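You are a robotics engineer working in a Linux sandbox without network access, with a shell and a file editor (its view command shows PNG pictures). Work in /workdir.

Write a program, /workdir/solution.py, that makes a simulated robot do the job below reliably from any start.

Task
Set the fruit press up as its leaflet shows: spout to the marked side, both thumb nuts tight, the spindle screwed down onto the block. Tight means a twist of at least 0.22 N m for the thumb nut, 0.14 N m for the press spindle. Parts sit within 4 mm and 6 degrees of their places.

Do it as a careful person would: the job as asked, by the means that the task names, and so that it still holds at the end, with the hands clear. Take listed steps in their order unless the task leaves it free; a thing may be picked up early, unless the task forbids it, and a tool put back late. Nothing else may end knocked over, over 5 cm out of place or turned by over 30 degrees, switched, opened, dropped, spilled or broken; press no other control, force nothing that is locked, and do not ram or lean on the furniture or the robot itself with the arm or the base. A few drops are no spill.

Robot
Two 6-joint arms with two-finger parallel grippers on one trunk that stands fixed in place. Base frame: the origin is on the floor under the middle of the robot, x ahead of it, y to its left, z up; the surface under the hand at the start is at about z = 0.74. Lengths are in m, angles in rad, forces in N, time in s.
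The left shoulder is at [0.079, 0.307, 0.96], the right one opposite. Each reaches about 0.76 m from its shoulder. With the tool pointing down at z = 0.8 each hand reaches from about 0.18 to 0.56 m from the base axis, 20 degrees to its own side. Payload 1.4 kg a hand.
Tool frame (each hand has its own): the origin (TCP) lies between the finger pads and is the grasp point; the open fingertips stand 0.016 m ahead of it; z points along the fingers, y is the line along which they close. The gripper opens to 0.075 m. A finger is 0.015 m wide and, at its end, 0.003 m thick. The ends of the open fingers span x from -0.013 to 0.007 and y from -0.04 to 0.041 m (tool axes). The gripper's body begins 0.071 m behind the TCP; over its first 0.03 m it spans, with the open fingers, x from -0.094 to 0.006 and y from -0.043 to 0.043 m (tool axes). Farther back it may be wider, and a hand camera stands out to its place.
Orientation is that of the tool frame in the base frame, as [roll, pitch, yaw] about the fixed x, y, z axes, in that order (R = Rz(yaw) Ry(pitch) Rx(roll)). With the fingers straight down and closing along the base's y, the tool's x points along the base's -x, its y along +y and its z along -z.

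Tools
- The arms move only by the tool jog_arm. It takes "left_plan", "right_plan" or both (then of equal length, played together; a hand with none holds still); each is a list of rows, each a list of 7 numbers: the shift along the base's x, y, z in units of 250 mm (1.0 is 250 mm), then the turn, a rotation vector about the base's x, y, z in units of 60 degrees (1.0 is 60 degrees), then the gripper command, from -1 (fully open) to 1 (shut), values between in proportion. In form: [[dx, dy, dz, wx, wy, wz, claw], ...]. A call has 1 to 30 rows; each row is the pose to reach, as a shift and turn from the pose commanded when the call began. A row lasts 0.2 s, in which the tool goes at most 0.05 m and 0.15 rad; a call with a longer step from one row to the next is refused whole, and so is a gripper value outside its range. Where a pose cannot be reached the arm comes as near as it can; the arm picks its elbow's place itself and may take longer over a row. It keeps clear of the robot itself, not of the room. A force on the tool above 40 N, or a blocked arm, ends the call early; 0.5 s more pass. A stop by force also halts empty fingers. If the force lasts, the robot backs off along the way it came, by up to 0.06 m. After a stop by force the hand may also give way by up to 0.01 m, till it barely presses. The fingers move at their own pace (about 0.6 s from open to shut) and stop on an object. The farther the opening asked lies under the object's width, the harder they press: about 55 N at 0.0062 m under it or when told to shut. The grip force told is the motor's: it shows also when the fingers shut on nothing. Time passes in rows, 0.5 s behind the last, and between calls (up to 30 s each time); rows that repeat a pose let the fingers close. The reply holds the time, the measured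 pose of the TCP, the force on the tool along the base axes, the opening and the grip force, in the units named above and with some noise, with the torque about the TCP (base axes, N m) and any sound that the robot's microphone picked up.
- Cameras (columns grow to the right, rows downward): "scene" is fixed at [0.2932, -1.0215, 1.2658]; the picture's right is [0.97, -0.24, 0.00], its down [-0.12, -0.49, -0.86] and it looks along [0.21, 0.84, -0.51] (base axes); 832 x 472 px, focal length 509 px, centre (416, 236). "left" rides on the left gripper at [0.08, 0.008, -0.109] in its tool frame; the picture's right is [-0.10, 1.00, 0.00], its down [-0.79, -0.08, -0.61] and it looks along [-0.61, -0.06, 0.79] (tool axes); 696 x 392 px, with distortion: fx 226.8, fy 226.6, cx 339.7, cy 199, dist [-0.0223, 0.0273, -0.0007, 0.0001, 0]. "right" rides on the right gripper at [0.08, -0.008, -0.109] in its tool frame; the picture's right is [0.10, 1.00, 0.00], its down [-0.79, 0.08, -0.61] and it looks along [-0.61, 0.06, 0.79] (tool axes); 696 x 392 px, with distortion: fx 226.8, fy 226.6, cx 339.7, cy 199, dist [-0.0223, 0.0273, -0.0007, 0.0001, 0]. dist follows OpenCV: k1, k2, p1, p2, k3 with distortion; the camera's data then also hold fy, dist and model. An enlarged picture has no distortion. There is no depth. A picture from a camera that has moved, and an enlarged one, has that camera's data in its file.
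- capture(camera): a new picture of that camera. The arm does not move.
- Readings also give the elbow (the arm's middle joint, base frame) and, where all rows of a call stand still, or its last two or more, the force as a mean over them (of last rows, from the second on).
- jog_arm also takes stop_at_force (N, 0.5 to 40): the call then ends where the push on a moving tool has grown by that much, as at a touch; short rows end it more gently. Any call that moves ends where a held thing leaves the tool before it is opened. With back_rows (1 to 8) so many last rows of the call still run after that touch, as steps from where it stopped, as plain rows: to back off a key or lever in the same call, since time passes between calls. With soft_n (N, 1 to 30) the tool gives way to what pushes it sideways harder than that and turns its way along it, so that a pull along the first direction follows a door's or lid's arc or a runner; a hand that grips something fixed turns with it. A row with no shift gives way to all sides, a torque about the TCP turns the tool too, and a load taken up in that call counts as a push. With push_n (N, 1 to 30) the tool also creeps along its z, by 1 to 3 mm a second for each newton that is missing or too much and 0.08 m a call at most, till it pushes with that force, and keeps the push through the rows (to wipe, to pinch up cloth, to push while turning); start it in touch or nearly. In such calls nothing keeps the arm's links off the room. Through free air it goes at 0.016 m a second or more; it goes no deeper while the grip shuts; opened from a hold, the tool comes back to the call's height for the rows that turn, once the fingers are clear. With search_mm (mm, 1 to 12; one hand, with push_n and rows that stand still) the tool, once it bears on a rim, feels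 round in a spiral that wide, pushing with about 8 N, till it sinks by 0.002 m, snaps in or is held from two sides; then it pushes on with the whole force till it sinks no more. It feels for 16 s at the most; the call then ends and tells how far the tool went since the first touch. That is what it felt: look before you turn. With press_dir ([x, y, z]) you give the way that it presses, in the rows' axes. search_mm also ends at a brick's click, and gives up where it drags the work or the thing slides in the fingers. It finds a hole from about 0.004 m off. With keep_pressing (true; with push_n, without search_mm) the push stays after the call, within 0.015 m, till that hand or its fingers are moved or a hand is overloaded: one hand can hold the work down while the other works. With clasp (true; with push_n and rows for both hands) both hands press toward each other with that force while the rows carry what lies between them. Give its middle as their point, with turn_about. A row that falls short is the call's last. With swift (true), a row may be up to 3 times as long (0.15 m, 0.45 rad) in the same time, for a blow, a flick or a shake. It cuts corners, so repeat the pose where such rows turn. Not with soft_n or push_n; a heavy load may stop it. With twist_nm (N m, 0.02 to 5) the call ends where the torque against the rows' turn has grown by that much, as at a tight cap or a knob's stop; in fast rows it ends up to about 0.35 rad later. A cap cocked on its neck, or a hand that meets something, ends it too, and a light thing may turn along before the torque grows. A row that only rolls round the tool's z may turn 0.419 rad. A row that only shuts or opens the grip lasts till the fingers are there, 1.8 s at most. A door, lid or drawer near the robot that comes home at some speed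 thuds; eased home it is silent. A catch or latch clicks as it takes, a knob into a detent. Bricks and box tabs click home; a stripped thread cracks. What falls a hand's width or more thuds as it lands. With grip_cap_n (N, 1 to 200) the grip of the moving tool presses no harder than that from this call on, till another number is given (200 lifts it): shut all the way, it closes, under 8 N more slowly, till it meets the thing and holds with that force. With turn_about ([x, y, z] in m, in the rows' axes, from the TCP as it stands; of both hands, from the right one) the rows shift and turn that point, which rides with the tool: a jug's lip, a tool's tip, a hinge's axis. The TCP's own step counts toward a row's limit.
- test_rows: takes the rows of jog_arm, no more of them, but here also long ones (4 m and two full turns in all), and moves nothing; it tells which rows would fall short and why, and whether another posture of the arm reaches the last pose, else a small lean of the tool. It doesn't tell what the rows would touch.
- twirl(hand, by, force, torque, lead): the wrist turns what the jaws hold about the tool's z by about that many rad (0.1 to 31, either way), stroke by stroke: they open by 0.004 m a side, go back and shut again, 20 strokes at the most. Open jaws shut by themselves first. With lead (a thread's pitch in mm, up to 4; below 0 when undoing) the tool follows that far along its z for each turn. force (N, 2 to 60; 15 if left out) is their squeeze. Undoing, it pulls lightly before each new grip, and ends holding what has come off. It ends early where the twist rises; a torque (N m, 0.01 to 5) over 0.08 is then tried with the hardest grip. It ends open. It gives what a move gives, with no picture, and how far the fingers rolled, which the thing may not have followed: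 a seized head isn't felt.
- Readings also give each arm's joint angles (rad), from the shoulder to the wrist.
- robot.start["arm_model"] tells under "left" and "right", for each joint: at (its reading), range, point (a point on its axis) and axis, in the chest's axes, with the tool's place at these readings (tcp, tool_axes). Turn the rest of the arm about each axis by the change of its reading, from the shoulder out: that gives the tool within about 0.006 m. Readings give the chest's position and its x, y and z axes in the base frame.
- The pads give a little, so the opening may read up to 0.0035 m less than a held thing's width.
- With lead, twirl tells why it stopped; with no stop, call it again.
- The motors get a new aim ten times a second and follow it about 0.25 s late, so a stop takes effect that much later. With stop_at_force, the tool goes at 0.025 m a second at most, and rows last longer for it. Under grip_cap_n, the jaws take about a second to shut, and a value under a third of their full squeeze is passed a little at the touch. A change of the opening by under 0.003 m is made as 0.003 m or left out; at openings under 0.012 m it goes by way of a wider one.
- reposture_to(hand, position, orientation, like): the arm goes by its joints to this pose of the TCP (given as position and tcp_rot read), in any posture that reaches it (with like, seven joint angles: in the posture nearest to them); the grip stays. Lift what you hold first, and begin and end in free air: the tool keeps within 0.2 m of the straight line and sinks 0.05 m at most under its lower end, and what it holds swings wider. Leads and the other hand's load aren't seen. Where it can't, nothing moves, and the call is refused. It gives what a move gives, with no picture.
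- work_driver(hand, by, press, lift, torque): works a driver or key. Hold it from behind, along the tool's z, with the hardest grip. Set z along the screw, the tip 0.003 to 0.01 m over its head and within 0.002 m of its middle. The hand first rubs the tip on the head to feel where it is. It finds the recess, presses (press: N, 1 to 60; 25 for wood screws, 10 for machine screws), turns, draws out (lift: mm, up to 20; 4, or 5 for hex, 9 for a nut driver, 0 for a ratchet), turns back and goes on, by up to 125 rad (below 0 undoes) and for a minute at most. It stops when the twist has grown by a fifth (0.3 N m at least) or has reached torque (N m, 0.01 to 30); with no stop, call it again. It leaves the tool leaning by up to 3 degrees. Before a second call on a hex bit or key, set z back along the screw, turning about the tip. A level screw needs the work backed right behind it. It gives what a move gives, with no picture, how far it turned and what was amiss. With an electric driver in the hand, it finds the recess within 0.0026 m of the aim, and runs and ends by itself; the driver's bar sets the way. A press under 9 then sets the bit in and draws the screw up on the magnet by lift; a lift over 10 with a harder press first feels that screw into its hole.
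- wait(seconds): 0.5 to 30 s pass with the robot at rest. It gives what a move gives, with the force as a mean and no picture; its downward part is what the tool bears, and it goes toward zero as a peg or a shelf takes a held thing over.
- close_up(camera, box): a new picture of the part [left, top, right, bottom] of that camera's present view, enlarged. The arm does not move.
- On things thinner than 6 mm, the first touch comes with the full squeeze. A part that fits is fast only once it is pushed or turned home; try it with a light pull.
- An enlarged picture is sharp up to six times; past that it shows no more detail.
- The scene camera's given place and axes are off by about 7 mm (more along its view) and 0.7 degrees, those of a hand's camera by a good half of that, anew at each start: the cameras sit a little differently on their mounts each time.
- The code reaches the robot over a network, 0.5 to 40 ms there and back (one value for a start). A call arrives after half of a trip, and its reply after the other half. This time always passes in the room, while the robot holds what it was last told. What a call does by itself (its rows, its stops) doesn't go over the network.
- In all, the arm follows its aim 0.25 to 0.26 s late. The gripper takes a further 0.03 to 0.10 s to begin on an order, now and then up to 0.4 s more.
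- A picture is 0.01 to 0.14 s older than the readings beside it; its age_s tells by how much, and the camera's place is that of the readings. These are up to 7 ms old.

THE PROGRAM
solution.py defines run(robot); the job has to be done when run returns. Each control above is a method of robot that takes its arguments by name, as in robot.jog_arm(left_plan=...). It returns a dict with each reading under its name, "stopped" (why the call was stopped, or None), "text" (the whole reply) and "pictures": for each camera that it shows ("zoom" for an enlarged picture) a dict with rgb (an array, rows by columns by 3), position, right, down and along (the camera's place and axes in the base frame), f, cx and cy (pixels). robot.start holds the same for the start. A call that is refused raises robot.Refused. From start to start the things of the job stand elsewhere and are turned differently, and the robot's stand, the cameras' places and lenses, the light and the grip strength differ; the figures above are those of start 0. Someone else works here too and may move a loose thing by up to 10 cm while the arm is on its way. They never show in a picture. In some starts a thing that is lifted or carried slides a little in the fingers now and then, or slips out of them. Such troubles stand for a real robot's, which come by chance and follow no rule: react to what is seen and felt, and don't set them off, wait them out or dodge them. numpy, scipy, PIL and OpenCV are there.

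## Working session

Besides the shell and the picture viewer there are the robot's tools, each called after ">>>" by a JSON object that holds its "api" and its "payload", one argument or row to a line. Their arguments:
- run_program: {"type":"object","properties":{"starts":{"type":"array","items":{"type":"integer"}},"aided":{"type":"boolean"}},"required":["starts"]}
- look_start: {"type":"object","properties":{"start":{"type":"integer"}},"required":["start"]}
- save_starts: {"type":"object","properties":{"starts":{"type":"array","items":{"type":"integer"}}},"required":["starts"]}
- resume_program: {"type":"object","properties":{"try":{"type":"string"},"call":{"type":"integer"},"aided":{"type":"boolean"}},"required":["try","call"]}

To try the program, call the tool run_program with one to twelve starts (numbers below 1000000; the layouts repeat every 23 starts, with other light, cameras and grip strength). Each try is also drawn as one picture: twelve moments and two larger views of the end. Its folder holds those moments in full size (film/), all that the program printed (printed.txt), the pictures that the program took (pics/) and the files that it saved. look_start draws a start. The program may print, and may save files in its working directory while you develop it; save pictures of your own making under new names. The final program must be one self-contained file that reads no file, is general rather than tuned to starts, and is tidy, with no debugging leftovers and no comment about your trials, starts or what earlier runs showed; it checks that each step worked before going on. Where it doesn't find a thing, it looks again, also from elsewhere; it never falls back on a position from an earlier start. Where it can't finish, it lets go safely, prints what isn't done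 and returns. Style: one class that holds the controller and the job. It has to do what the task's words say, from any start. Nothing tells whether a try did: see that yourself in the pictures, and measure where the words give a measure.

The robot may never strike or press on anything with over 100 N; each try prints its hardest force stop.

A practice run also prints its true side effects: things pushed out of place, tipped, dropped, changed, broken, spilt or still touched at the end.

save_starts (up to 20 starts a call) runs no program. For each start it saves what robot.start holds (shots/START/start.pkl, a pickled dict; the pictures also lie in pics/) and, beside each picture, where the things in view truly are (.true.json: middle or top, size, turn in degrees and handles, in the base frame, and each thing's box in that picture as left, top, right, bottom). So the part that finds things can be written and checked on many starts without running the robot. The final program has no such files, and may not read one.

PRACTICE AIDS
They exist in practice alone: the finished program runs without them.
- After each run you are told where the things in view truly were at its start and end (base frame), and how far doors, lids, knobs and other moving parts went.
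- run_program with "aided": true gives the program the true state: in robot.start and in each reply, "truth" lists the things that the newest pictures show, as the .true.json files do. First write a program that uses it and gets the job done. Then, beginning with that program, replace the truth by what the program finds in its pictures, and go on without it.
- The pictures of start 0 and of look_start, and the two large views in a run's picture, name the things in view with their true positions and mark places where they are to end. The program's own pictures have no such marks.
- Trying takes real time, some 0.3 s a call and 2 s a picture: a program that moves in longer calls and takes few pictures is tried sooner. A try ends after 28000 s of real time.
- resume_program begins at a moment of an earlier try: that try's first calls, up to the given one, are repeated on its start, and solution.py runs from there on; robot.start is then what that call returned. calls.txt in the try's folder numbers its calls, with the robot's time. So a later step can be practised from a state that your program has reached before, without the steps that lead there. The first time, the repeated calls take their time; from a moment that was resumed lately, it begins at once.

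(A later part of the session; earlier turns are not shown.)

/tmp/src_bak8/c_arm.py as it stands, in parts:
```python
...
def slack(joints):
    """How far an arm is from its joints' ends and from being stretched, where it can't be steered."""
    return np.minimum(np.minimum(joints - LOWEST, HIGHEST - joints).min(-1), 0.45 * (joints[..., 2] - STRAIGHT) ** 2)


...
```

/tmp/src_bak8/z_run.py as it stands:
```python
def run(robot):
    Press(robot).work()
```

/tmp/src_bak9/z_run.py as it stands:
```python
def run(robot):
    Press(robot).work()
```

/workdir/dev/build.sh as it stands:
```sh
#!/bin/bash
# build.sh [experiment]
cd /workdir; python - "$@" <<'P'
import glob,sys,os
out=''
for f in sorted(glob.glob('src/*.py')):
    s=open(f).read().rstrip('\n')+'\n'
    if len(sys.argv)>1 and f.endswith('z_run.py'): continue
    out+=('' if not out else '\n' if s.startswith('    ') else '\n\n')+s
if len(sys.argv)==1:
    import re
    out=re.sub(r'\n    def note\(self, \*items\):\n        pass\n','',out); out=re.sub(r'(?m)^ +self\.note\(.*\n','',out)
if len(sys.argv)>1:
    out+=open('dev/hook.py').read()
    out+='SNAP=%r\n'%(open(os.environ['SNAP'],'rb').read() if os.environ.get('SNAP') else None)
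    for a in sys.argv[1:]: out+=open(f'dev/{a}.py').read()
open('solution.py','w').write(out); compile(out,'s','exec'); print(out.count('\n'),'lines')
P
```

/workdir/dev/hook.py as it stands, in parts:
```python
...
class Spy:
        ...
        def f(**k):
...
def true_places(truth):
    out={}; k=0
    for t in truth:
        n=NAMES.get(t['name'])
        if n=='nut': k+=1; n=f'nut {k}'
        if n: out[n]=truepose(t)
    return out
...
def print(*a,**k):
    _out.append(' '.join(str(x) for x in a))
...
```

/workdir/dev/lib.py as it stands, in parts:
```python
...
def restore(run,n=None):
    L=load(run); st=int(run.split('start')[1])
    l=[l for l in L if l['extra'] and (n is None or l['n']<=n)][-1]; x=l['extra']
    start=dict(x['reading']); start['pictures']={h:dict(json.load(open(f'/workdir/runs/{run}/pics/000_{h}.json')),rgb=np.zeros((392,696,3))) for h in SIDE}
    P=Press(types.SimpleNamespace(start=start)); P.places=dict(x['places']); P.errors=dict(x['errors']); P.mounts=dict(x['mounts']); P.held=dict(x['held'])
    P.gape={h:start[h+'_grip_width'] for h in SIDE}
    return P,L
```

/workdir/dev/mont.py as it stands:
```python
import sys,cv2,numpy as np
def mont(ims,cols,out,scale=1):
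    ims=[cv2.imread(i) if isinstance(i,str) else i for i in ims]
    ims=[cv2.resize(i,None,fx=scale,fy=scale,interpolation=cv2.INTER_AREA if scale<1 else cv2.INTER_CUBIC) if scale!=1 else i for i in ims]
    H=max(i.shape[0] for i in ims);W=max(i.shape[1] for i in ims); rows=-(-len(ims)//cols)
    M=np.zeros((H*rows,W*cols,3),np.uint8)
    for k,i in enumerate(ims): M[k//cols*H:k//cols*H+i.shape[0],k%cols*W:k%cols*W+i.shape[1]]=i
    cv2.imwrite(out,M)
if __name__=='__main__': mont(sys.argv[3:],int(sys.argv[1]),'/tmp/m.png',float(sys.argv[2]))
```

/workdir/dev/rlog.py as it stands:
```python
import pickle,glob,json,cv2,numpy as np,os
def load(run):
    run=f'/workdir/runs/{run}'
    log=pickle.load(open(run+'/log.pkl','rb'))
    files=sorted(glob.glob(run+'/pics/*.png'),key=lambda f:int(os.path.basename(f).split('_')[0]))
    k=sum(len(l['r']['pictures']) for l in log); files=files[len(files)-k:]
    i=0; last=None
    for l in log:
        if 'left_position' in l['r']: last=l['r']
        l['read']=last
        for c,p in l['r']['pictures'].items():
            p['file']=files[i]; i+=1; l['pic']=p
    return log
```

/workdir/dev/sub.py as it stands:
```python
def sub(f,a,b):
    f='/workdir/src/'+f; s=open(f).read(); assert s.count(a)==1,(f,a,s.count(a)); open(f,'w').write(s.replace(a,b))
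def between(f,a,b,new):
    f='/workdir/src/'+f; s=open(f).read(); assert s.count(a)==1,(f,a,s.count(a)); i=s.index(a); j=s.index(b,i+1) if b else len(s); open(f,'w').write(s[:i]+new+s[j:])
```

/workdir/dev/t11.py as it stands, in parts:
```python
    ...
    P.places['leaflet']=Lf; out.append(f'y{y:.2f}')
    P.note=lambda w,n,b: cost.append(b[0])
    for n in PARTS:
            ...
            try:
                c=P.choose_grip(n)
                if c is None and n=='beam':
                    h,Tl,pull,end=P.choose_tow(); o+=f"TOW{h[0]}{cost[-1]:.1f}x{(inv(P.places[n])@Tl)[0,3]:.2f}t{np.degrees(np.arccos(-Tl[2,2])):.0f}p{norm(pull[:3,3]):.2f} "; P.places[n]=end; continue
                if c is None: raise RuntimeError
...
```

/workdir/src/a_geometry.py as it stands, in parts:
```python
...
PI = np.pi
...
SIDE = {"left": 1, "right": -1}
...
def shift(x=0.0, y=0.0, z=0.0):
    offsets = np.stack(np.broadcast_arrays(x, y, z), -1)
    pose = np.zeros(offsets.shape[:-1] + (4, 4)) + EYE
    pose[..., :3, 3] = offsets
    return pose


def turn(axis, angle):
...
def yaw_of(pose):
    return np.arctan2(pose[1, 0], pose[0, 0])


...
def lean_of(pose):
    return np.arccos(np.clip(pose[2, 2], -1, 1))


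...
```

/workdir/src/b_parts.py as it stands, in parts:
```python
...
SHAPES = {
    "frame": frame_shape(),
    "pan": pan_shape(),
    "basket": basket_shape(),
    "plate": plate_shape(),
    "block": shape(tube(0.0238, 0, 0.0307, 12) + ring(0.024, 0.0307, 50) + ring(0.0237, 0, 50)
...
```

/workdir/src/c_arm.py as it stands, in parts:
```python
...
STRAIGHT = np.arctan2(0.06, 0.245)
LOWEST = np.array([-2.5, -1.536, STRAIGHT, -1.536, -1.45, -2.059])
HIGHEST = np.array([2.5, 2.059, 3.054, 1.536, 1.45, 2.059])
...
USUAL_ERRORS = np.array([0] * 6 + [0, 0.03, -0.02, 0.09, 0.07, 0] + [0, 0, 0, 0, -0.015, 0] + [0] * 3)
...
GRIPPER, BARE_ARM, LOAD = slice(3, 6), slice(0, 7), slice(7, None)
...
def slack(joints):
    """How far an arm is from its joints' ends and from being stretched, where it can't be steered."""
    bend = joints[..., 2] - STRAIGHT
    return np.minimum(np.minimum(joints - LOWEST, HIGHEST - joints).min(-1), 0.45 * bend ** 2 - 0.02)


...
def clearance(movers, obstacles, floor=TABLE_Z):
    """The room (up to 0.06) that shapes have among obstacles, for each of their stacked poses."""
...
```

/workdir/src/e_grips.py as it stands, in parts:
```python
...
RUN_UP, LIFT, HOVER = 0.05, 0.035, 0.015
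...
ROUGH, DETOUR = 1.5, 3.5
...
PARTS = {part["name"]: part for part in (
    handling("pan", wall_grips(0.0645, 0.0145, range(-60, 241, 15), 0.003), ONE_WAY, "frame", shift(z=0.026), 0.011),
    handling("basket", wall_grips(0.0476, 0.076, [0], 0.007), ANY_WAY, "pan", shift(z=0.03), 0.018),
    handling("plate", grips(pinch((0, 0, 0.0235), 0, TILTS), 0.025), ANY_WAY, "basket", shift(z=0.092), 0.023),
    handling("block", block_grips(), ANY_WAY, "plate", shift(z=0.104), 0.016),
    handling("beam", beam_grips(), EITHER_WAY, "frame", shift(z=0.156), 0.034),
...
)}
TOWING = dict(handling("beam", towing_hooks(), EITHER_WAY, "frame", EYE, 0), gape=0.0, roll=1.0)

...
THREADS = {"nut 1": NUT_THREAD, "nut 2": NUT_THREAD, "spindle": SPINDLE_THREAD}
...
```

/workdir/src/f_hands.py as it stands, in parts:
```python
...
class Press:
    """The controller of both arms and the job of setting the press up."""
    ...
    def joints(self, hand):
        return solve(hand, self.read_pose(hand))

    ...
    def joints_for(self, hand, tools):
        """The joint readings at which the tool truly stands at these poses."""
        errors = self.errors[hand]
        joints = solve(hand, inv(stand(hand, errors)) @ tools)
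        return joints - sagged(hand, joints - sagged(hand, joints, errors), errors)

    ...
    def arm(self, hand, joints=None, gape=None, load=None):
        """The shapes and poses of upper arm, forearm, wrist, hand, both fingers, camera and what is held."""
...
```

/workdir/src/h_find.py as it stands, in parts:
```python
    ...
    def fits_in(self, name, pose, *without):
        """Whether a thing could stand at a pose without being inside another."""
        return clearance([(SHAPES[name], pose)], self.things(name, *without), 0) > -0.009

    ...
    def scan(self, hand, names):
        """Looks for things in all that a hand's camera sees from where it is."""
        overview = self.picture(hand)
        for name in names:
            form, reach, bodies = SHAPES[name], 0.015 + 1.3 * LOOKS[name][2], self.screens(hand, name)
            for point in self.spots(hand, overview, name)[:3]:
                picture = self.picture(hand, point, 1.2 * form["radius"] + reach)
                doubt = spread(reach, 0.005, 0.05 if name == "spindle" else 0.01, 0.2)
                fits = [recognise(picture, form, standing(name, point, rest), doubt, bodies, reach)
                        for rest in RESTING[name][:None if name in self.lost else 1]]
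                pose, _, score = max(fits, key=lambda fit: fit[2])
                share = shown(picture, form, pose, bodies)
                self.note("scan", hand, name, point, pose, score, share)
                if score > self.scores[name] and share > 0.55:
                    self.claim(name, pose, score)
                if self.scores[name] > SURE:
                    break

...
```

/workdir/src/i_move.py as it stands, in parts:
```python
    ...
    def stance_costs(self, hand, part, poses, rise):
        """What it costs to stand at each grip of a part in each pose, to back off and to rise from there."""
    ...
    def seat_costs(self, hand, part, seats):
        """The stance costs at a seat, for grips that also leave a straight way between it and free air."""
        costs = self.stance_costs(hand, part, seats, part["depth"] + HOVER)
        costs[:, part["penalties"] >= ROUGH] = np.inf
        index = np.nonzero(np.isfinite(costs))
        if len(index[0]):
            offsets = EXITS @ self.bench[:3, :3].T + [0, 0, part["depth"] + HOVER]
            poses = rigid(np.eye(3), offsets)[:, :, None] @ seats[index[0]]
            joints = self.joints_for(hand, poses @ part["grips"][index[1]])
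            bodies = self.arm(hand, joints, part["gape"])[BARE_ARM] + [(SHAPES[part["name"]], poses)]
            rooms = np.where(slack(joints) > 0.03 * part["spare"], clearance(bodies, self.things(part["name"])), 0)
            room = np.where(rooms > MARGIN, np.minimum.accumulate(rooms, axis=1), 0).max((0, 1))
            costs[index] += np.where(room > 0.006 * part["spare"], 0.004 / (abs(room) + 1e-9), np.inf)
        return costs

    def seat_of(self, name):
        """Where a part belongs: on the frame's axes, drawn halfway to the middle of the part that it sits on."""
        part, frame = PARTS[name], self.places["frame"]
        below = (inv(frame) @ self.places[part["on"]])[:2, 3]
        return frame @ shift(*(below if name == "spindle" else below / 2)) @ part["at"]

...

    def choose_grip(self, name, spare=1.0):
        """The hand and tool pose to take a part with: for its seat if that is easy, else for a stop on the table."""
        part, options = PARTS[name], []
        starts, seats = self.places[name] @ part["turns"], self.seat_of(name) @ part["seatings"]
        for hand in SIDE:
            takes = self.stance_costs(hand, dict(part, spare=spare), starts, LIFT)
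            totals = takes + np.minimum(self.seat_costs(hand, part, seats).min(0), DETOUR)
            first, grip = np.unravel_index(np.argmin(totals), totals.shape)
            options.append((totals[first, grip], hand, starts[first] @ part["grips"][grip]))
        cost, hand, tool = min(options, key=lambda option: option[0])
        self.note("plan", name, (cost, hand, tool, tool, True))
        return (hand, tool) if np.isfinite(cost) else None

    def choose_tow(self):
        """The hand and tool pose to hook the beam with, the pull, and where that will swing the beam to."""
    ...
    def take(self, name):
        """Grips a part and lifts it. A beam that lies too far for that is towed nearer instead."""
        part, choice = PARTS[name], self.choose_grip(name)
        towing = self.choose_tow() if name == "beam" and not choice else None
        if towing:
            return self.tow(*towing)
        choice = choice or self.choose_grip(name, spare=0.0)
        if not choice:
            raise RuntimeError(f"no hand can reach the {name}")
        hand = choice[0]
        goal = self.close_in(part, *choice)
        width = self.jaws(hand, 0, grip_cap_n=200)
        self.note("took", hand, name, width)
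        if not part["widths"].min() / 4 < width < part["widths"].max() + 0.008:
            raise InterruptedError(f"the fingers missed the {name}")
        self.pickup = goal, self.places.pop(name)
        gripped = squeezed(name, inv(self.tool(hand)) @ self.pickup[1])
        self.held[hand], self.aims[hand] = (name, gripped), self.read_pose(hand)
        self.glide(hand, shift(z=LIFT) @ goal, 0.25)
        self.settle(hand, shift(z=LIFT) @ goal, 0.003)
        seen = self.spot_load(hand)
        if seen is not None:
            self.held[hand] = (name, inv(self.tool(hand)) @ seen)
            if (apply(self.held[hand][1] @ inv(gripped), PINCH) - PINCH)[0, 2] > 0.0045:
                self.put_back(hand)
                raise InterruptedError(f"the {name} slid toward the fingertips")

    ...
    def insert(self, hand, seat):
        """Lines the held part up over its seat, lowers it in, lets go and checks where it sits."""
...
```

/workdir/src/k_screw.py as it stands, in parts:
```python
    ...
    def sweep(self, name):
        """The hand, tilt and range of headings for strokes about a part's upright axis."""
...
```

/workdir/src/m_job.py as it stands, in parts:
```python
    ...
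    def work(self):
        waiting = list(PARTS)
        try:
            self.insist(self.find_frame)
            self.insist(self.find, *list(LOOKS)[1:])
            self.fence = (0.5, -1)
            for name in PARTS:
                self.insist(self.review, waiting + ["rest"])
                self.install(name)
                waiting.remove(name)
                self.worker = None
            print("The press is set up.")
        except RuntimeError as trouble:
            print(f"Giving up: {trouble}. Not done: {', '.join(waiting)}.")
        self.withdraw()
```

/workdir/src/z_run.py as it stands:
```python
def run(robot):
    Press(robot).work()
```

```bash
cd /workdir/dev; grep -h -E "plan beam" ../runs/029_start63/dev.txt ../runs/037_start86/dev.txt | cut -c1-120; cat > /tmp/q.py <<'E'
import sys; sys.path.insert(0,'/workdir/dev')
from lib import *
for run,n in (('037_start63',488),('037_start86',None)):
    if n is None:
        import re; n=int(re.search(r'\[(\d+) \d+s\] plan beam',open(f'/workdir/runs/{run}/dev.txt').read()).group(1))
    P,L=restore(run,n); P.bench=P.places['frame']; F=P.bench
    print(run,{k:(np.round(v[:3,3],3).tolist(),round(np.degrees(yaw_of(v))),round(np.degrees(lean_of(v)))) for k,v in P.places.items() if k in('leaflet','frame','block','beam')})
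    part=PARTS['beam']; seats=P.seat_of('beam')@part['seatings']
    for h in SIDE:
        print(h,np.round(P.errors[h],3))
        c=P.stance_costs(h,part,seats,part['depth']+HOVER); c2=P.seat_costs(h,part,seats); print(' stance',np.sort(c[:,part['penalties']<ROUGH].ravel())[:4],'seat',np.sort(c2.ravel())[:4])
        tools=seats[:,None]@part['grips']; stages=np.array([tools,tools@shift(z=-RUN_UP/2),tools@shift(z=-RUN_UP),shift(z=part['depth']+HOVER)@tools]); j=P.joints_for(h,stages); f=slack(j).min(0); f[:,part['penalties']>=ROUGH]=-1
        for k in np.argsort(-f.ravel())[:4]:
            i=np.unravel_index(k,f.shape); jj=j[(slice(None),*i)]; B=P.arm(h,jj,part['gape'])[BARE_ARM]
            r={nm+':'+t:clearance([b],[(SHAPES[t],p)],0).min() for nm,b in zip('UFWH12C',B) for t,p in P.places.items() if t!='beam'}
            print('  ',round(f[i],3),np.round(part['grips'][i[1]][0,3],3),round(np.degrees(np.arccos(-tools[i][2,2]))),np.round(jj[3],2),[(a,round(b*1000)) for a,b in sorted(r.items(),key=lambda x:x[1])[:2]])
E
python /tmp/q.py
```

```text
[424 431s] plan beam left cost inf final tilt 30 heading -99 at [-0.06  -0.     0.012]
[424 431s] plan beam right cost 3.46 final tilt 52 heading -70 at [-0.     -0.      0.0218]
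[454 481s] plan beam left cost inf final tilt 30 heading -82 at [-0.06  -0.     0.012]
[454 481s] plan beam right cost 1.35 final tilt 51 heading -60 at [ 0.     -0.      0.0178]
[476 515s] plan beam right cost 5.13 final tilt 50 heading -60 at [-0.015  0.     0.012]
[490 532s] plan beam right cost 2.82 final tilt 49 heading 90 at 
[402 419s] plan beam left cost inf final tilt 30 heading -99 at [-0.06   0.     0.012]
[429 455s] plan beam right cost 5.58 final tilt 50 heading -76 at [-0.015  0.     0.012]
[439 469s] plan beam right cost 3.19 final tilt 49 heading 89 at 
037_start63 {'frame': ([0.548, -0.05, 0.74], -90, 0), 'leaflet': ([0.93, 0.265, 0.741], -150, 0), 'block': ([0.55, -0.048, 0.844], -102, 0), 'beam': ([0.332, -0.189, 0.74], 100, 0)}
left [ 0.    -0.011  0.002 -0.007  0.02   0.01   0.     0.032 -0.011  0.087  0.032 -0.     0.004  0.002 -0.003  0.003 -0.009  0.001 -0.001  0.002  0.004]
 stance [inf inf inf inf] seat [inf inf inf inf]
   -0.02 0.032 50 [-0.53  1.18  0.24  1.18  0.71  0.82] [('H:frame', 2), ('C:frame', 9)]
   -0.02 -0.008 50 [-0.47  1.16  0.24  1.25  0.74  0.9 ] [('2:block', 24), ('1:block', 24)]
   -0.02 0.012 50 [-0.5   1.17  0.24  1.22  0.73  0.86] [('H:frame', 13), ('2:block', 23)]
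   -0.02 0.033 45 [-0.55  1.17  0.24  1.26  0.64  0.85] [('C:frame', 14), ('H:frame', 14)]
right [ 0.001  0.005  0.003 -0.025  0.035 -0.027 -0.     0.014 -0.005  0.067  0.082  0.    -0.004  0.005 -0.002  0.    -0.018  0.003  0.003  0.002 -0.001]
 stance [inf inf inf inf] seat [inf inf inf inf]
   0.015 -0.068 50 [ 0.15  1.    0.52  1.46 -0.9  -1.29] [('2:frame', 23), ('1:frame', 23)]
   0.015 -0.053 50 [ 0.18  1.    0.52  1.42 -0.89 -1.25] [('H:frame', 15), ('2:frame', 23)]
   0.012 -0.038 50 [ 0.21  1.01  0.51  1.4  -0.89 -1.21] [('H:frame', 12), ('2:frame', 27)]
   0.005 -0.023 50 [ 0.24  1.03  0.48  1.38 -0.88 -1.16] [('H:frame', 16), ('1:block', 25)]
037_start86 {'frame': ([0.547, -0.05, 0.74], -90, 0), 'beam': ([0.65, -0.387, 0.741], -99, 0), 'leaflet': ([0.793, -0.04, 0.74], -82, 0), 'block': ([0.547, -0.051, 0.844], -87, 0)}
left [ 0.    -0.013  0.005 -0.006  0.02   0.01  -0.     0.035 -0.012  0.08   0.032  0.     0.004  0.002 -0.004  0.003 -0.013  0.    -0.001  0.001  0.004]
 stance [inf inf inf inf] seat [inf inf inf inf]
   -0.015 -0.068 50 [-0.36  1.1   0.34  1.31  0.79  1.03] [('2:frame', 23), ('1:frame', 23)]
   -0.02 0.044 30 [-0.37  1.18  0.24  1.53  0.47 -2.  ] [('H:frame', 22), ('1:frame', 23)]
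   -0.02 0.024 30 [-0.4   1.18  0.24  1.51  0.47 -2.04] [('H:frame', 10), ('1:frame', 23)]
   -0.02 0.036 20 [-0.66  1.16  0.24  1.53  0.27  0.88] [('2:basket', 14), ('2:block', 16)]
right [ 0.001  0.002  0.004 -0.024  0.036 -0.037 -0.     0.021 -0.007  0.053  0.053 -0.    -0.004  0.005 -0.004  0.001 -0.02   0.004 -0.002 -0.007  0.   ]
 stance [inf inf inf inf] seat [inf inf inf inf]
   0.016 -0.053 50 [ 0.18  1.    0.52  1.42 -0.89 -1.24] [('H:frame', 15), ('2:frame', 23)]
   0.016 -0.068 50 [ 0.15  1.    0.52  1.46 -0.9  -1.28] [('2:frame', 23), ('1:frame', 23)]
   0.013 -0.038 50 [ 0.21  1.01  0.51  1.4  -0.89 -1.2 ] [('H:frame', 12), ('2:frame', 27)]
   0.007 -0.023 50 [ 0.24  1.02  0.49  1.38 -0.88 -1.15] [('H:frame', 16), ('1:block', 24)]
```

```bash
cd /workdir; cat > /tmp/ed.py <<'E'
import sys; sys.path.insert(0,'/workdir/dev')
from sub import *
sub('c_arm.py','''    bend = joints[..., 2] - STRAIGHT
    return np.minimum(np.minimum(joints - LOWEST, HIGHEST - joints).min(-1), 0.45 * bend ** 2 - 0.02)
''','''    return np.minimum(np.minimum(joints - LOWEST, HIGHEST - joints).min(-1), 0.45 * (joints[..., 2] - STRAIGHT) ** 2)
''')
E
python /tmp/ed.py; cd dev; cat > t19.py <<'E'
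from lib import *
import types
T=json.load(open('truth.json'))
print(sorted({tuple(np.round(true_places(T[k])['frame'][:2,3],3).tolist()) for k in T if 'frame' in true_places(T[k])}))
start=pickle.load(open(f'../shots/0/start.pkl','rb'))
for x,y in ((.495,0),(.495,-.3),(.545,-.2),(.545,-.1),(.545,-.05),(.545,0),(.595,-.25),(.595,-.15),(.445,0),(.445,-.2)):
    P=Press(types.SimpleNamespace(start=start)); P.errors={h:USUAL_ERRORS for h in SIDE}; F=P.bench=shift(x,y,.74)@turn('z',-PI/2); P.places={'frame':F,'leaflet':F@shift(.05,.21,0)}; o=f'{x} {y}: '; c=[]; P.note=lambda w,n,b: c.append(b[0])
    for n,part in PARTS.items():
        seats=P.seat_of(n)@part['seatings']
        o+=n[:3]+' '+'/'.join(f"{min(P.seat_costs(h,dict(part,spare=s),seats).min() for h in SIDE):.1f}" for s in (1,.3))+' '
        P.places[n]=P.seat_of(n)
        if n in THREADS:
            try: w=P.sweep(n); o+=f'S{c[-1]:.1f} '
            except RuntimeError: o+='FAILS '
    print(o,flush=True)
E
OMP_NUM_THREADS=1 python t19.py
```

```text
[(0.385, 0.385), (0.495, -0.25), (0.495, -0.15), (0.495, -0.1), (0.495, -0.05), (0.495, 0.0), (0.495, 0.05), (0.545, -0.05), (0.545, 0.05)]
0.495 0: pan 1.3/1.3 bas 0.6/0.6 pla 0.9/0.9 blo 1.2/1.2 bea 1.0/1.0 nut 0.8/0.8 S2.0 nut 0.8/0.8 S2.0 spi 1.1/1.1 S2.0 
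0.495 -0.3: pan 1.3/1.3 bas 0.6/0.6 pla 0.8/0.8 blo 1.1/1.1 bea 2.1/2.1 nut 0.8/0.8 S1.9 nut 0.8/0.8 S1.9 spi 1.2/1.2 S1.7 
0.545 -0.2: pan 1.3/1.3 bas 0.6/0.6 pla 0.8/0.8 blo 1.2/1.2 bea 3.1/3.1 nut 0.8/0.8 S2.2 nut 0.8/0.8 S2.0 spi 1.1/1.1 S1.8 
0.545 -0.1: pan 1.2/1.2 bas 0.6/0.6 pla 0.9/0.9 blo 1.2/1.2 bea 1.8/1.8 nut 0.9/0.9 S2.5 nut 0.8/0.8 S2.0 spi 1.1/1.1 S1.9 
0.545 -0.05: pan 1.3/1.3 bas 0.6/0.6 pla 0.9/0.9 blo 1.2/1.2 bea 2.0/2.0 nut 0.9/0.9 S2.4 nut 0.8/0.8 S2.1 spi 1.1/1.1 S2.1 
0.545 0: pan 1.3/1.3 bas 0.6/0.6 pla 0.9/0.9 blo 1.2/1.2 bea 2.5/2.5 nut 0.8/0.8 S2.2 nut 0.8/0.8 S2.2 spi 1.1/1.1 S3.2 
0.595 -0.25: pan 1.3/1.3 bas 0.6/0.6 pla 0.9/0.9 blo 1.2/1.2 bea inf/inf nut 0.9/0.9 S2.4 nut 0.9/0.9 S2.3 spi 1.1/1.1 S2.1 
0.595 -0.15: pan 1.3/1.3 bas 0.6/0.6 pla 0.9/0.9 blo 1.2/1.2 bea inf/inf nut 1.0/1.0 S2.8 nut 0.9/0.9 S2.3 spi 1.1/1.1 S2.5 
0.445 0: pan 1.3/1.3 bas 0.6/0.6 pla 0.8/0.8 blo 1.2/1.2 bea 0.8/0.8 nut 0.8/0.8 S1.9 nut 0.8/0.8 S1.9 spi 1.1/1.1 S1.7 
0.445 -0.2: pan 1.2/1.2 bas 0.6/0.6 pla 0.8/0.8 blo 1.1/1.1 bea 1.0/1.0 nut 0.8/0.8 S1.9 nut 0.8/0.8 S1.8 spi 1.2/1.2 S1.7 
```

```bash
cd /workdir/dev; cat > /tmp/q.py <<'E'
import sys,re; sys.path.insert(0,'/workdir/dev')
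from lib import *
from collections import defaultdict
R=defaultdict(list)
for f in sorted(glob.glob('/workdir/runs/02[3-9]_*/dev.txt')+glob.glob('/workdir/runs/03[07]_*/dev.txt')):
    txt=open(f).read()
    if 'INSTALL pan' not in txt: continue
    L=pickle.load(open(f.replace('dev.txt','log.pkl'),'rb')); pl=[l for l in L if l['extra']][-1]['extra']['places']; st=int(f.split('start')[1].split('/')[0])
    sc=[float(x) for x in re.findall(r'scan \w+ leaflet (\S+)',txt)]
    if 'leaflet' in pl: q=inv(pl['frame'])@pl['leaflet']; R[st%23].append(f"{st}:({q[0,3]*100:.0f},{q[1,3]*100:.0f},{np.degrees(yaw_of(q)):.0f}) {max(sc):.2f}/{len(sc)}")
    else: R[st%23].append(f'{st}:none {max(sc,default=0):.2f}/{len(sc)}')
for k in sorted(R): print(k,' '.join(R[k]))
E
python /tmp/q.py
```

```text
0 46:(7,23,3) 0.66/2 46:(7,23,3) 0.66/3 69:(7,24,3) 0.72/2 69:(7,24,3) 0.72/2
1 47:(11,22,-1) 0.64/2 70:(12,22,1) 0.87/4 70:(12,22,1) 0.86/4 93:(11,22,0) 0.85/12
2 25:(34,42,57) 0.64/3 71:(-0,27,-11) 0.97/11
3 26:(13,24,16) 0.75/2 26:(14,25,15) 0.77/2 49:(14,25,15) 0.76/2 72:(14,25,15) 0.76/2
4 50:(-4,23,12) 0.82/3 73:(-4,23,12) 0.80/3 96:(-4,22,13) 0.96/11
5 51:(-4,22,2) 0.85/2 74:(-4,22,2) 0.85/1 74:(-4,22,2) 0.85/1
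6 52:(28,52,58) 0.67/2 75:(-12,21,6) 0.76/2
7 30:(4,27,12) 0.87/4 53:(68,-1,-90) 0.91/8 76:(5,27,11) 0.85/4
8 31:(2,21,-5) 0.73/1 54:(2,21,-5) 0.75/1 77:(2,20,-5) 0.70/1
9 55:(-3,21,-3) 0.72/2 78:(-3,21,-3) 0.73/2
10 56:(1,22,1) 0.74/2 79:(1,22,1) 0.73/2
11 34:(2,23,-18) 0.97/12 57:(-80,56,123) 0.95/9 80:(2,23,-18) 0.97/13 80:(2,23,-18) 0.97/13
12 58:(11,23,1) 0.71/1 58:(11,23,1) 0.70/1 81:(11,23,1) 0.71/1 104:(11,23,1) 0.70/2 58:(11,23,1) 0.70/1 81:(11,23,0) 0.71/1
13 59:(3,24,2) 0.70/2 82:(3,24,2) 0.89/8
14 37:(1,27,7) 0.88/10 37:(1,26,6) 0.94/19 60:(40,58,59) 0.69/2 83:(68,-2,-90) 0.95/8
15 61:(-2,22,-0) 0.94/10 84:(-2,21,-1) 0.81/2 84:(-2,21,-1) 0.80/2
16 39:(-1,22,-6) 0.97/12 62:(-7,23,-5) 0.65/2 85:(-7,23,-5) 0.65/2
17 63:(-32,38,-60) 0.70/6 63:(-32,38,-60) 0.72/6 86:(-1,25,8) 0.87/7
18 41:(-81,58,121) 0.90/9 64:(3,23,16) 0.85/3
19 65:(9,24,-11) 0.77/2
```

```bash
cd /workdir/dev; cat > /tmp/q.py <<'E'
import sys,re; sys.path.insert(0,'/workdir/dev')
from lib import *
for st in (25,52,53,57,60,83,63,41,62,39,80,37):
    f=sorted(glob.glob(f'/workdir/runs/0[23]?_start{st}/dev.txt')); f=[x for x in f if 'INSTALL pan' in open(x).read()][-1]; txt=open(f).read()
    L=pickle.load(open(f.replace('dev.txt','log.pkl'),'rb')); F=[l for l in L if l['extra']][-1]['extra']['places']['frame']; o=[]
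    sh=dict((int(a),b) for a,b in re.findall(r'\[(\d+) \d+s\] scan \w+ leaflet \S+ (\S+)',txt))
    for l in L:
        if l.get('tag')=='scan' and l['fit'][0]=='leaflet':
            q=inv(F)@l['fit'][2]; o.append(f"{l['n']}{l['args']['camera'][0]}({q[0,3]*100:.0f},{q[1,3]*100:.0f},{np.degrees(yaw_of(q)):.0f}){l['fit'][3]:.2f}/{sh[l['n']]}")
    print(f.split('/')[3],' '.join(o))
E
python /tmp/q.py; cat k5.py; sed -n 1,/^def.match/p ../src/d_vision.py | grep -n -A22 "^def slide"
```

```text
023_start25 37l(88,49,37)0.47/1.0 38l(-19,55,-0)0.58/0.74 39l(34,42,57)0.64/0.81
024_start52 37l(69,39,-89)0.49/0.66 38l(28,52,58)0.67/0.79
024_start53 37l(68,36,-88)0.45/0.74 38l(6,28,12)0.57/0.76 39l(-26,-17,57)0.15/0.68 62r(4,27,12)0.90/0.48 63r(68,40,-90)0.34/1.0 64r(-67,11,90)0.56/0.66 72l(4,27,11)0.91/0.49 73l(68,-1,-90)0.66/0.73
029_start57 37l(87,48,37)0.47/1.0 38l(40,38,52)0.53/0.88 39l(-19,55,0)0.56/0.75 57r(-68,19,91)0.58/0.63 58r(31,19,-0)0.47/0.28 59r(68,14,-90)0.48/0.83 63l(-1,24,-19)0.95/0.3 64l(68,-2,-90)0.57/0.83 65l(-80,56,123)0.67/0.6
029_start60 37l(67,39,-89)0.45/0.82 38l(40,58,59)0.69/0.69
030_start83 37l(67,37,-90)0.49/0.77 38l(2,27,10)0.55/0.72 39l(-18,56,1)0.72/0.52 62r(23,54,-1)0.47/0.75 63r(68,36,-90)0.41/0.76 64r(-26,35,-61)0.56/0.63 76l(1,27,6)0.95/0.48 77l(68,-2,-90)0.66/0.76
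037_start63 37l(87,48,37)0.46/1.0 38l(-13,31,95)0.28/0.89 39l(4,11,1)0.35/0.58 63r(22,55,-5)0.45/0.94 64r(68,41,-123)0.00/1.0 65r(-32,38,-60)0.72/0.68
023_start41 37l(68,38,-90)0.47/0.84 38l(9,27,26)0.49/0.56 39l(-24,14,14)0.31/0.81 62r(64,32,-0)0.37/0.67 63r(-68,19,90)0.54/0.7 64r(24,37,-1)0.31/0.72 72l(3,23,17)0.90/0.53 73l(68,-1,-91)0.61/0.83 74l(-81,58,121)0.67/0.63
029_start62 37l(85,47,37)0.46/1.0 38l(-7,23,-5)0.65/0.82
023_start39 37l(91,51,37)0.48/1.0 38l(-18,45,1)0.67/0.53 39l(30,35,58)0.62/0.75 63r(-7,24,-19)0.41/0.69 64r(19,39,-10)0.49/0.48 65r(68,14,-90)0.45/0.94 76l(-3,22,-6)0.97/0.31 85r(-1,22,-5)0.88/0.39 86r(78,47,-125)0.59/0.64 87r(-91,16,-21)0.50/1.0 92l(12,37,-3)0.54/0.59 93l(-1,22,-6)0.78/0.89
037_start80 37l(87,48,37)0.49/1.0 38l(4,22,-19)0.60/0.81 39l(-19,56,-0)0.60/0.74 57r(16,20,-9)0.38/0.64 58r(-68,21,91)0.56/0.61 59r(-3,26,-29)0.43/0.73 63l(0,23,-19)0.97/0.29 64l(70,-3,-79)0.34/0.79 65l(-68,11,90)0.64/0.34 68r(2,23,-19)0.86/0.54 69r(77,46,-125)0.57/0.62 70r(-68,6,91)0.52/0.83 73l(2,23,-18)0.76/0.91
024_start37 37l(67,36,-88)0.47/0.76 38l(2,27,9)0.50/0.74 39l(-18,56,2)0.73/0.53 62r(68,34,-90)0.46/0.82 63r(-68,19,90)0.56/0.68 64r(22,55,-7)0.47/0.82 76l(1,27,6)0.94/0.52 77l(68,1,-89)0.61/0.77 78l(-68,32,90)0.52/0.71 82r(1,27,7)0.87/0.54 83r(77,47,-126)0.62/0.51 84r(-67,17,90)0.57/0.7 87l(67,38,-88)0.50/0.57 88l(8,29,20)0.46/0.67 89l(-61,43,-55)0.08/0.58 92r(60,32,-0)0.40/0.67 93r(-5,29,-10)0.34/0.86 94r(-68,24,90)0.56/0.52 97l(1,26,6)0.87/0.62
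from lib import *
ims=[]
for a in sys.argv[1:]:
    run,n=a.split(':'); L=load(run)
    l=[l for l in L if l['n']==int(n)][0]; p=spypic(l); nm,g,po,sc=l['fit']
    im=draw(p,[(SHAPES[nm],po)],k=2,crop=True,r=20); ims.append(im)
h=min(i.shape[0] for i in ims); im=np.hstack([cv2.resize(i,(int(i.shape[1]*h/i.shape[0]),h)) for i in ims]); cv2.imwrite('/tmp/k3.png',im); print(im.shape)
79:def slide(picture, form, pose, bodies, reach):
80-    """Shifts a pose across the view, by up to reach (m), to where its outline fits best. Also tells how well."""
81-    points, pixels, normals = outline(picture, form, pose, bodies)
82-    if len(points) < 12:
83-        return pose, 0.0
84-    scale = picture["f"] / apply(inv(picture["pose"]), points)[:, 2].mean()
85-    stride = max(1.0, reach * scale / 22)
86-    steps = np.arange(-22, 23) * stride
87-    steps = np.stack(np.meshgrid(steps, steps), -1).reshape(-1, 2)
88-    steps = steps[norm(steps, axis=1) <= reach * scale + 1]
89-    some = slice(None, None, len(points) // 250 + 1)
90-    fits = edge_fits(picture, 0.35 * round(2 * stride), pixels[some, None] + steps, normals[some]).mean(0)
91-    best = steps[np.argmax(fits * (1 - 0.1 * (norm(steps, axis=1) / (reach * scale + 1)) ** 2))]
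92-    eye, middle = picture["pose"][:3, 3], points.mean(0)
93-    moved = middle + picture["pose"][:3, :2] @ best / scale
94-    return shift(*(eye + unit(moved - eye) * norm(middle - eye) - middle)) @ pose, fits.max()
95-
96-
97-def match(pictures, form, guess, doubt, bodies=(), reach=0.0, widths=FROM_AFAR[1:], start=None):
```

```bash
cd /workdir; cat > /tmp/ed.py <<'E'
import sys; sys.path.insert(0,'/workdir/dev')
from sub import *
sub('h_find.py','''        """Whether a thing could stand at a pose without being inside another."""
''','''        """Whether a thing could stand at a pose: not inside another and, the leaflet, facing the press from behind."""
        local = inv(self.bench) @ pose
        if name == "leaflet" and (abs(yaw_of(local)) > 0.6 or norm(local[:2, 3] - (0, 0.2)) > 0.24):
            return False
''')
sub('h_find.py','if score > self.scores[name] and share > 0.55:','if score > self.scores[name] and share > (0.45 if score > 0.85 else 0.55):')
sub('m_job.py','self.fence = (0.5, -1)','self.fence = (0.5 if "leaflet" in self.places else 0.22, -1)')
sub('i_move.py','def choose_grip(self, name, spare=1.0):','def choose_grip(self, name, spare):')
sub('i_move.py','part, choice = PARTS[name], self.choose_grip(name)','part, choice = PARTS[name], self.choose_grip(name, 1.6 if name == "beam" else 1.0)')
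sub('i_move.py','self.choose_grip(name, spare=0.0)','self.choose_grip(name, 0.6)')
sub('e_grips.py','gape=0.0, roll=1.0)','gape=0.0, spare=1.6, roll=1.0)')
sub('i_move.py','''        costs = self.stance_costs(hand, part, seats, part["depth"] + HOVER)
''','''        part = dict(part, spare=min(part["spare"], 0.7))
        costs = self.stance_costs(hand, part, seats, part["depth"] + HOVER)
''')
E
python /tmp/ed.py; cd dev; python - <<'E'
import re
s=open('t11.py').read()
s=s.replace("c=P.choose_grip(n)\n","c=P.choose_grip(n,1.6 if n=='beam' else 1.0); tw=P.choose_tow() if n=='beam' and c is None else None\n                if c is None and not tw: c=P.choose_grip(n,.6); o+='LAX'\n").replace("if c is None and n=='beam':","if tw:").replace("h,Tl,pull,end=P.choose_tow()","h,Tl,pull,end=tw").replace("P.note=lambda w,n,b: cost.append(b[0])","P.note=lambda w,n,b: cost.append(b[0] if b else 0)")
open('t11.py','w').write(s)
E
(ONLY=beam,basket OMP_NUM_THREADS=1 python t11.py 0 1 2 3 4 5 6 7 8 9 > /tmp/t11a.txt 2>&1 &) ; ONLY=beam,basket OMP_NUM_THREADS=1 python t11.py 10 11 12 13 14 15 16 17 18 19 > /tmp/t11b.txt 2>&1; sleep 15; cat /tmp/t11a.txt /tmp/t11b.txt | cut -c1-200; awk 'length>120' ../src/*.py | grep -v self.note
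```

```text
0 y0.21 basket:r1.0/10 (0.7)  beam:TOWr12.8x0.07t30p0.06 r2.6/20 (1.3)  6
1 y0.21 basket:r1.0/30 (0.6)  beam:TOWr17.2x-0.06t40p0.04 TOWr14.1x0.04t40p0.06 TOWr15.3x0.09t50p0.04 r2.4/50 (0.9)  13
2 y0.21 basket:r0.9/40 (0.6)  beam:r2.3/50 (1.0)  4
3 y0.21 basket:r1.0/45 (0.6)  beam:r2.7/45 (1.5)  4
4 y0.21 basket:r0.9/40 (0.6)  beam:TOWr13.0x0.04t50p0.08 r2.4/50 (0.9)  6
5 y0.22 basket:l2.5/50 (0.8)  beam:l2.1/45 (0.8)  5
6 y0.32 basket:r1.0/10 (0.7)  beam:r5.6/10 (4.1) r2.2/20 (1.3)  15
7 y0.21 basket:r1.0/45 (0.6)  beam:r2.2/20 (1.2)  4
8 y0.21 basket:r1.1/30 (0.7)  beam:r3.5/20 (1.9)  4
9 y0.21 basket:r1.0/10 (0.7)  beam:r2.3/45 (1.1)  4
10 y0.21 basket:r1.0/10 (0.7)  beam:TOWr12.1x-0.04t50p0.08 r2.4/40 (1.1)  6
11 y0.21 basket:r0.9/40 (0.6)  beam:l2.5/50 (1.0)  4
12 y0.21 basket:r1.0/40 (0.6)  beam:TOWr15.4x0.09t50p0.04 TOWr17.6x-0.09t50p0.04 l5.7/50 (4.8) r2.6/10 (1.7)  22
13 y0.21 basket:r0.9/40 (0.6)  beam:TOWr14.1x0.04t50p0.08 TOWr12.4x-0.04t50p0.08 r2.3/45 (1.0)  7
14 y0.22 basket:r1.1/10 (0.8)  beam:r2.7/20 (1.5)  4
15 y0.21 basket:r1.1/10 (0.7)  beam:TOWr14.8x-0.04t50p0.08 r2.3/50 (0.9)  5
16 y0.21 basket:r1.0/40 (0.6)  beam:r2.3/50 (1.0)  4
17 y0.21 basket:r1.0/40 (0.6)  beam:TOWr14.4x-0.04t50p0.04 TOWr16.3x-0.09t50p0.04 r3.6/30 (1.8)  5
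18 y0.21 basket:r0.9/40 (0.6)  beam:r2.4/40 (1.1)  4
19 y0.21 basket:r1.2/50 (0.6)  beam:r4.9/30 (5.3) l3.2/30 (1.8)  10
```

```bash
cd /workdir; dev/build.sh devp e10; rm -rf /tmp/src_bak10; cp -r src /tmp/src_bak10; df -h /workdir | tail -1; du -sh runs | cut -f1
```

```text
2025 lines
/dev/vda        252G   21G   61G  26% /
18G
```

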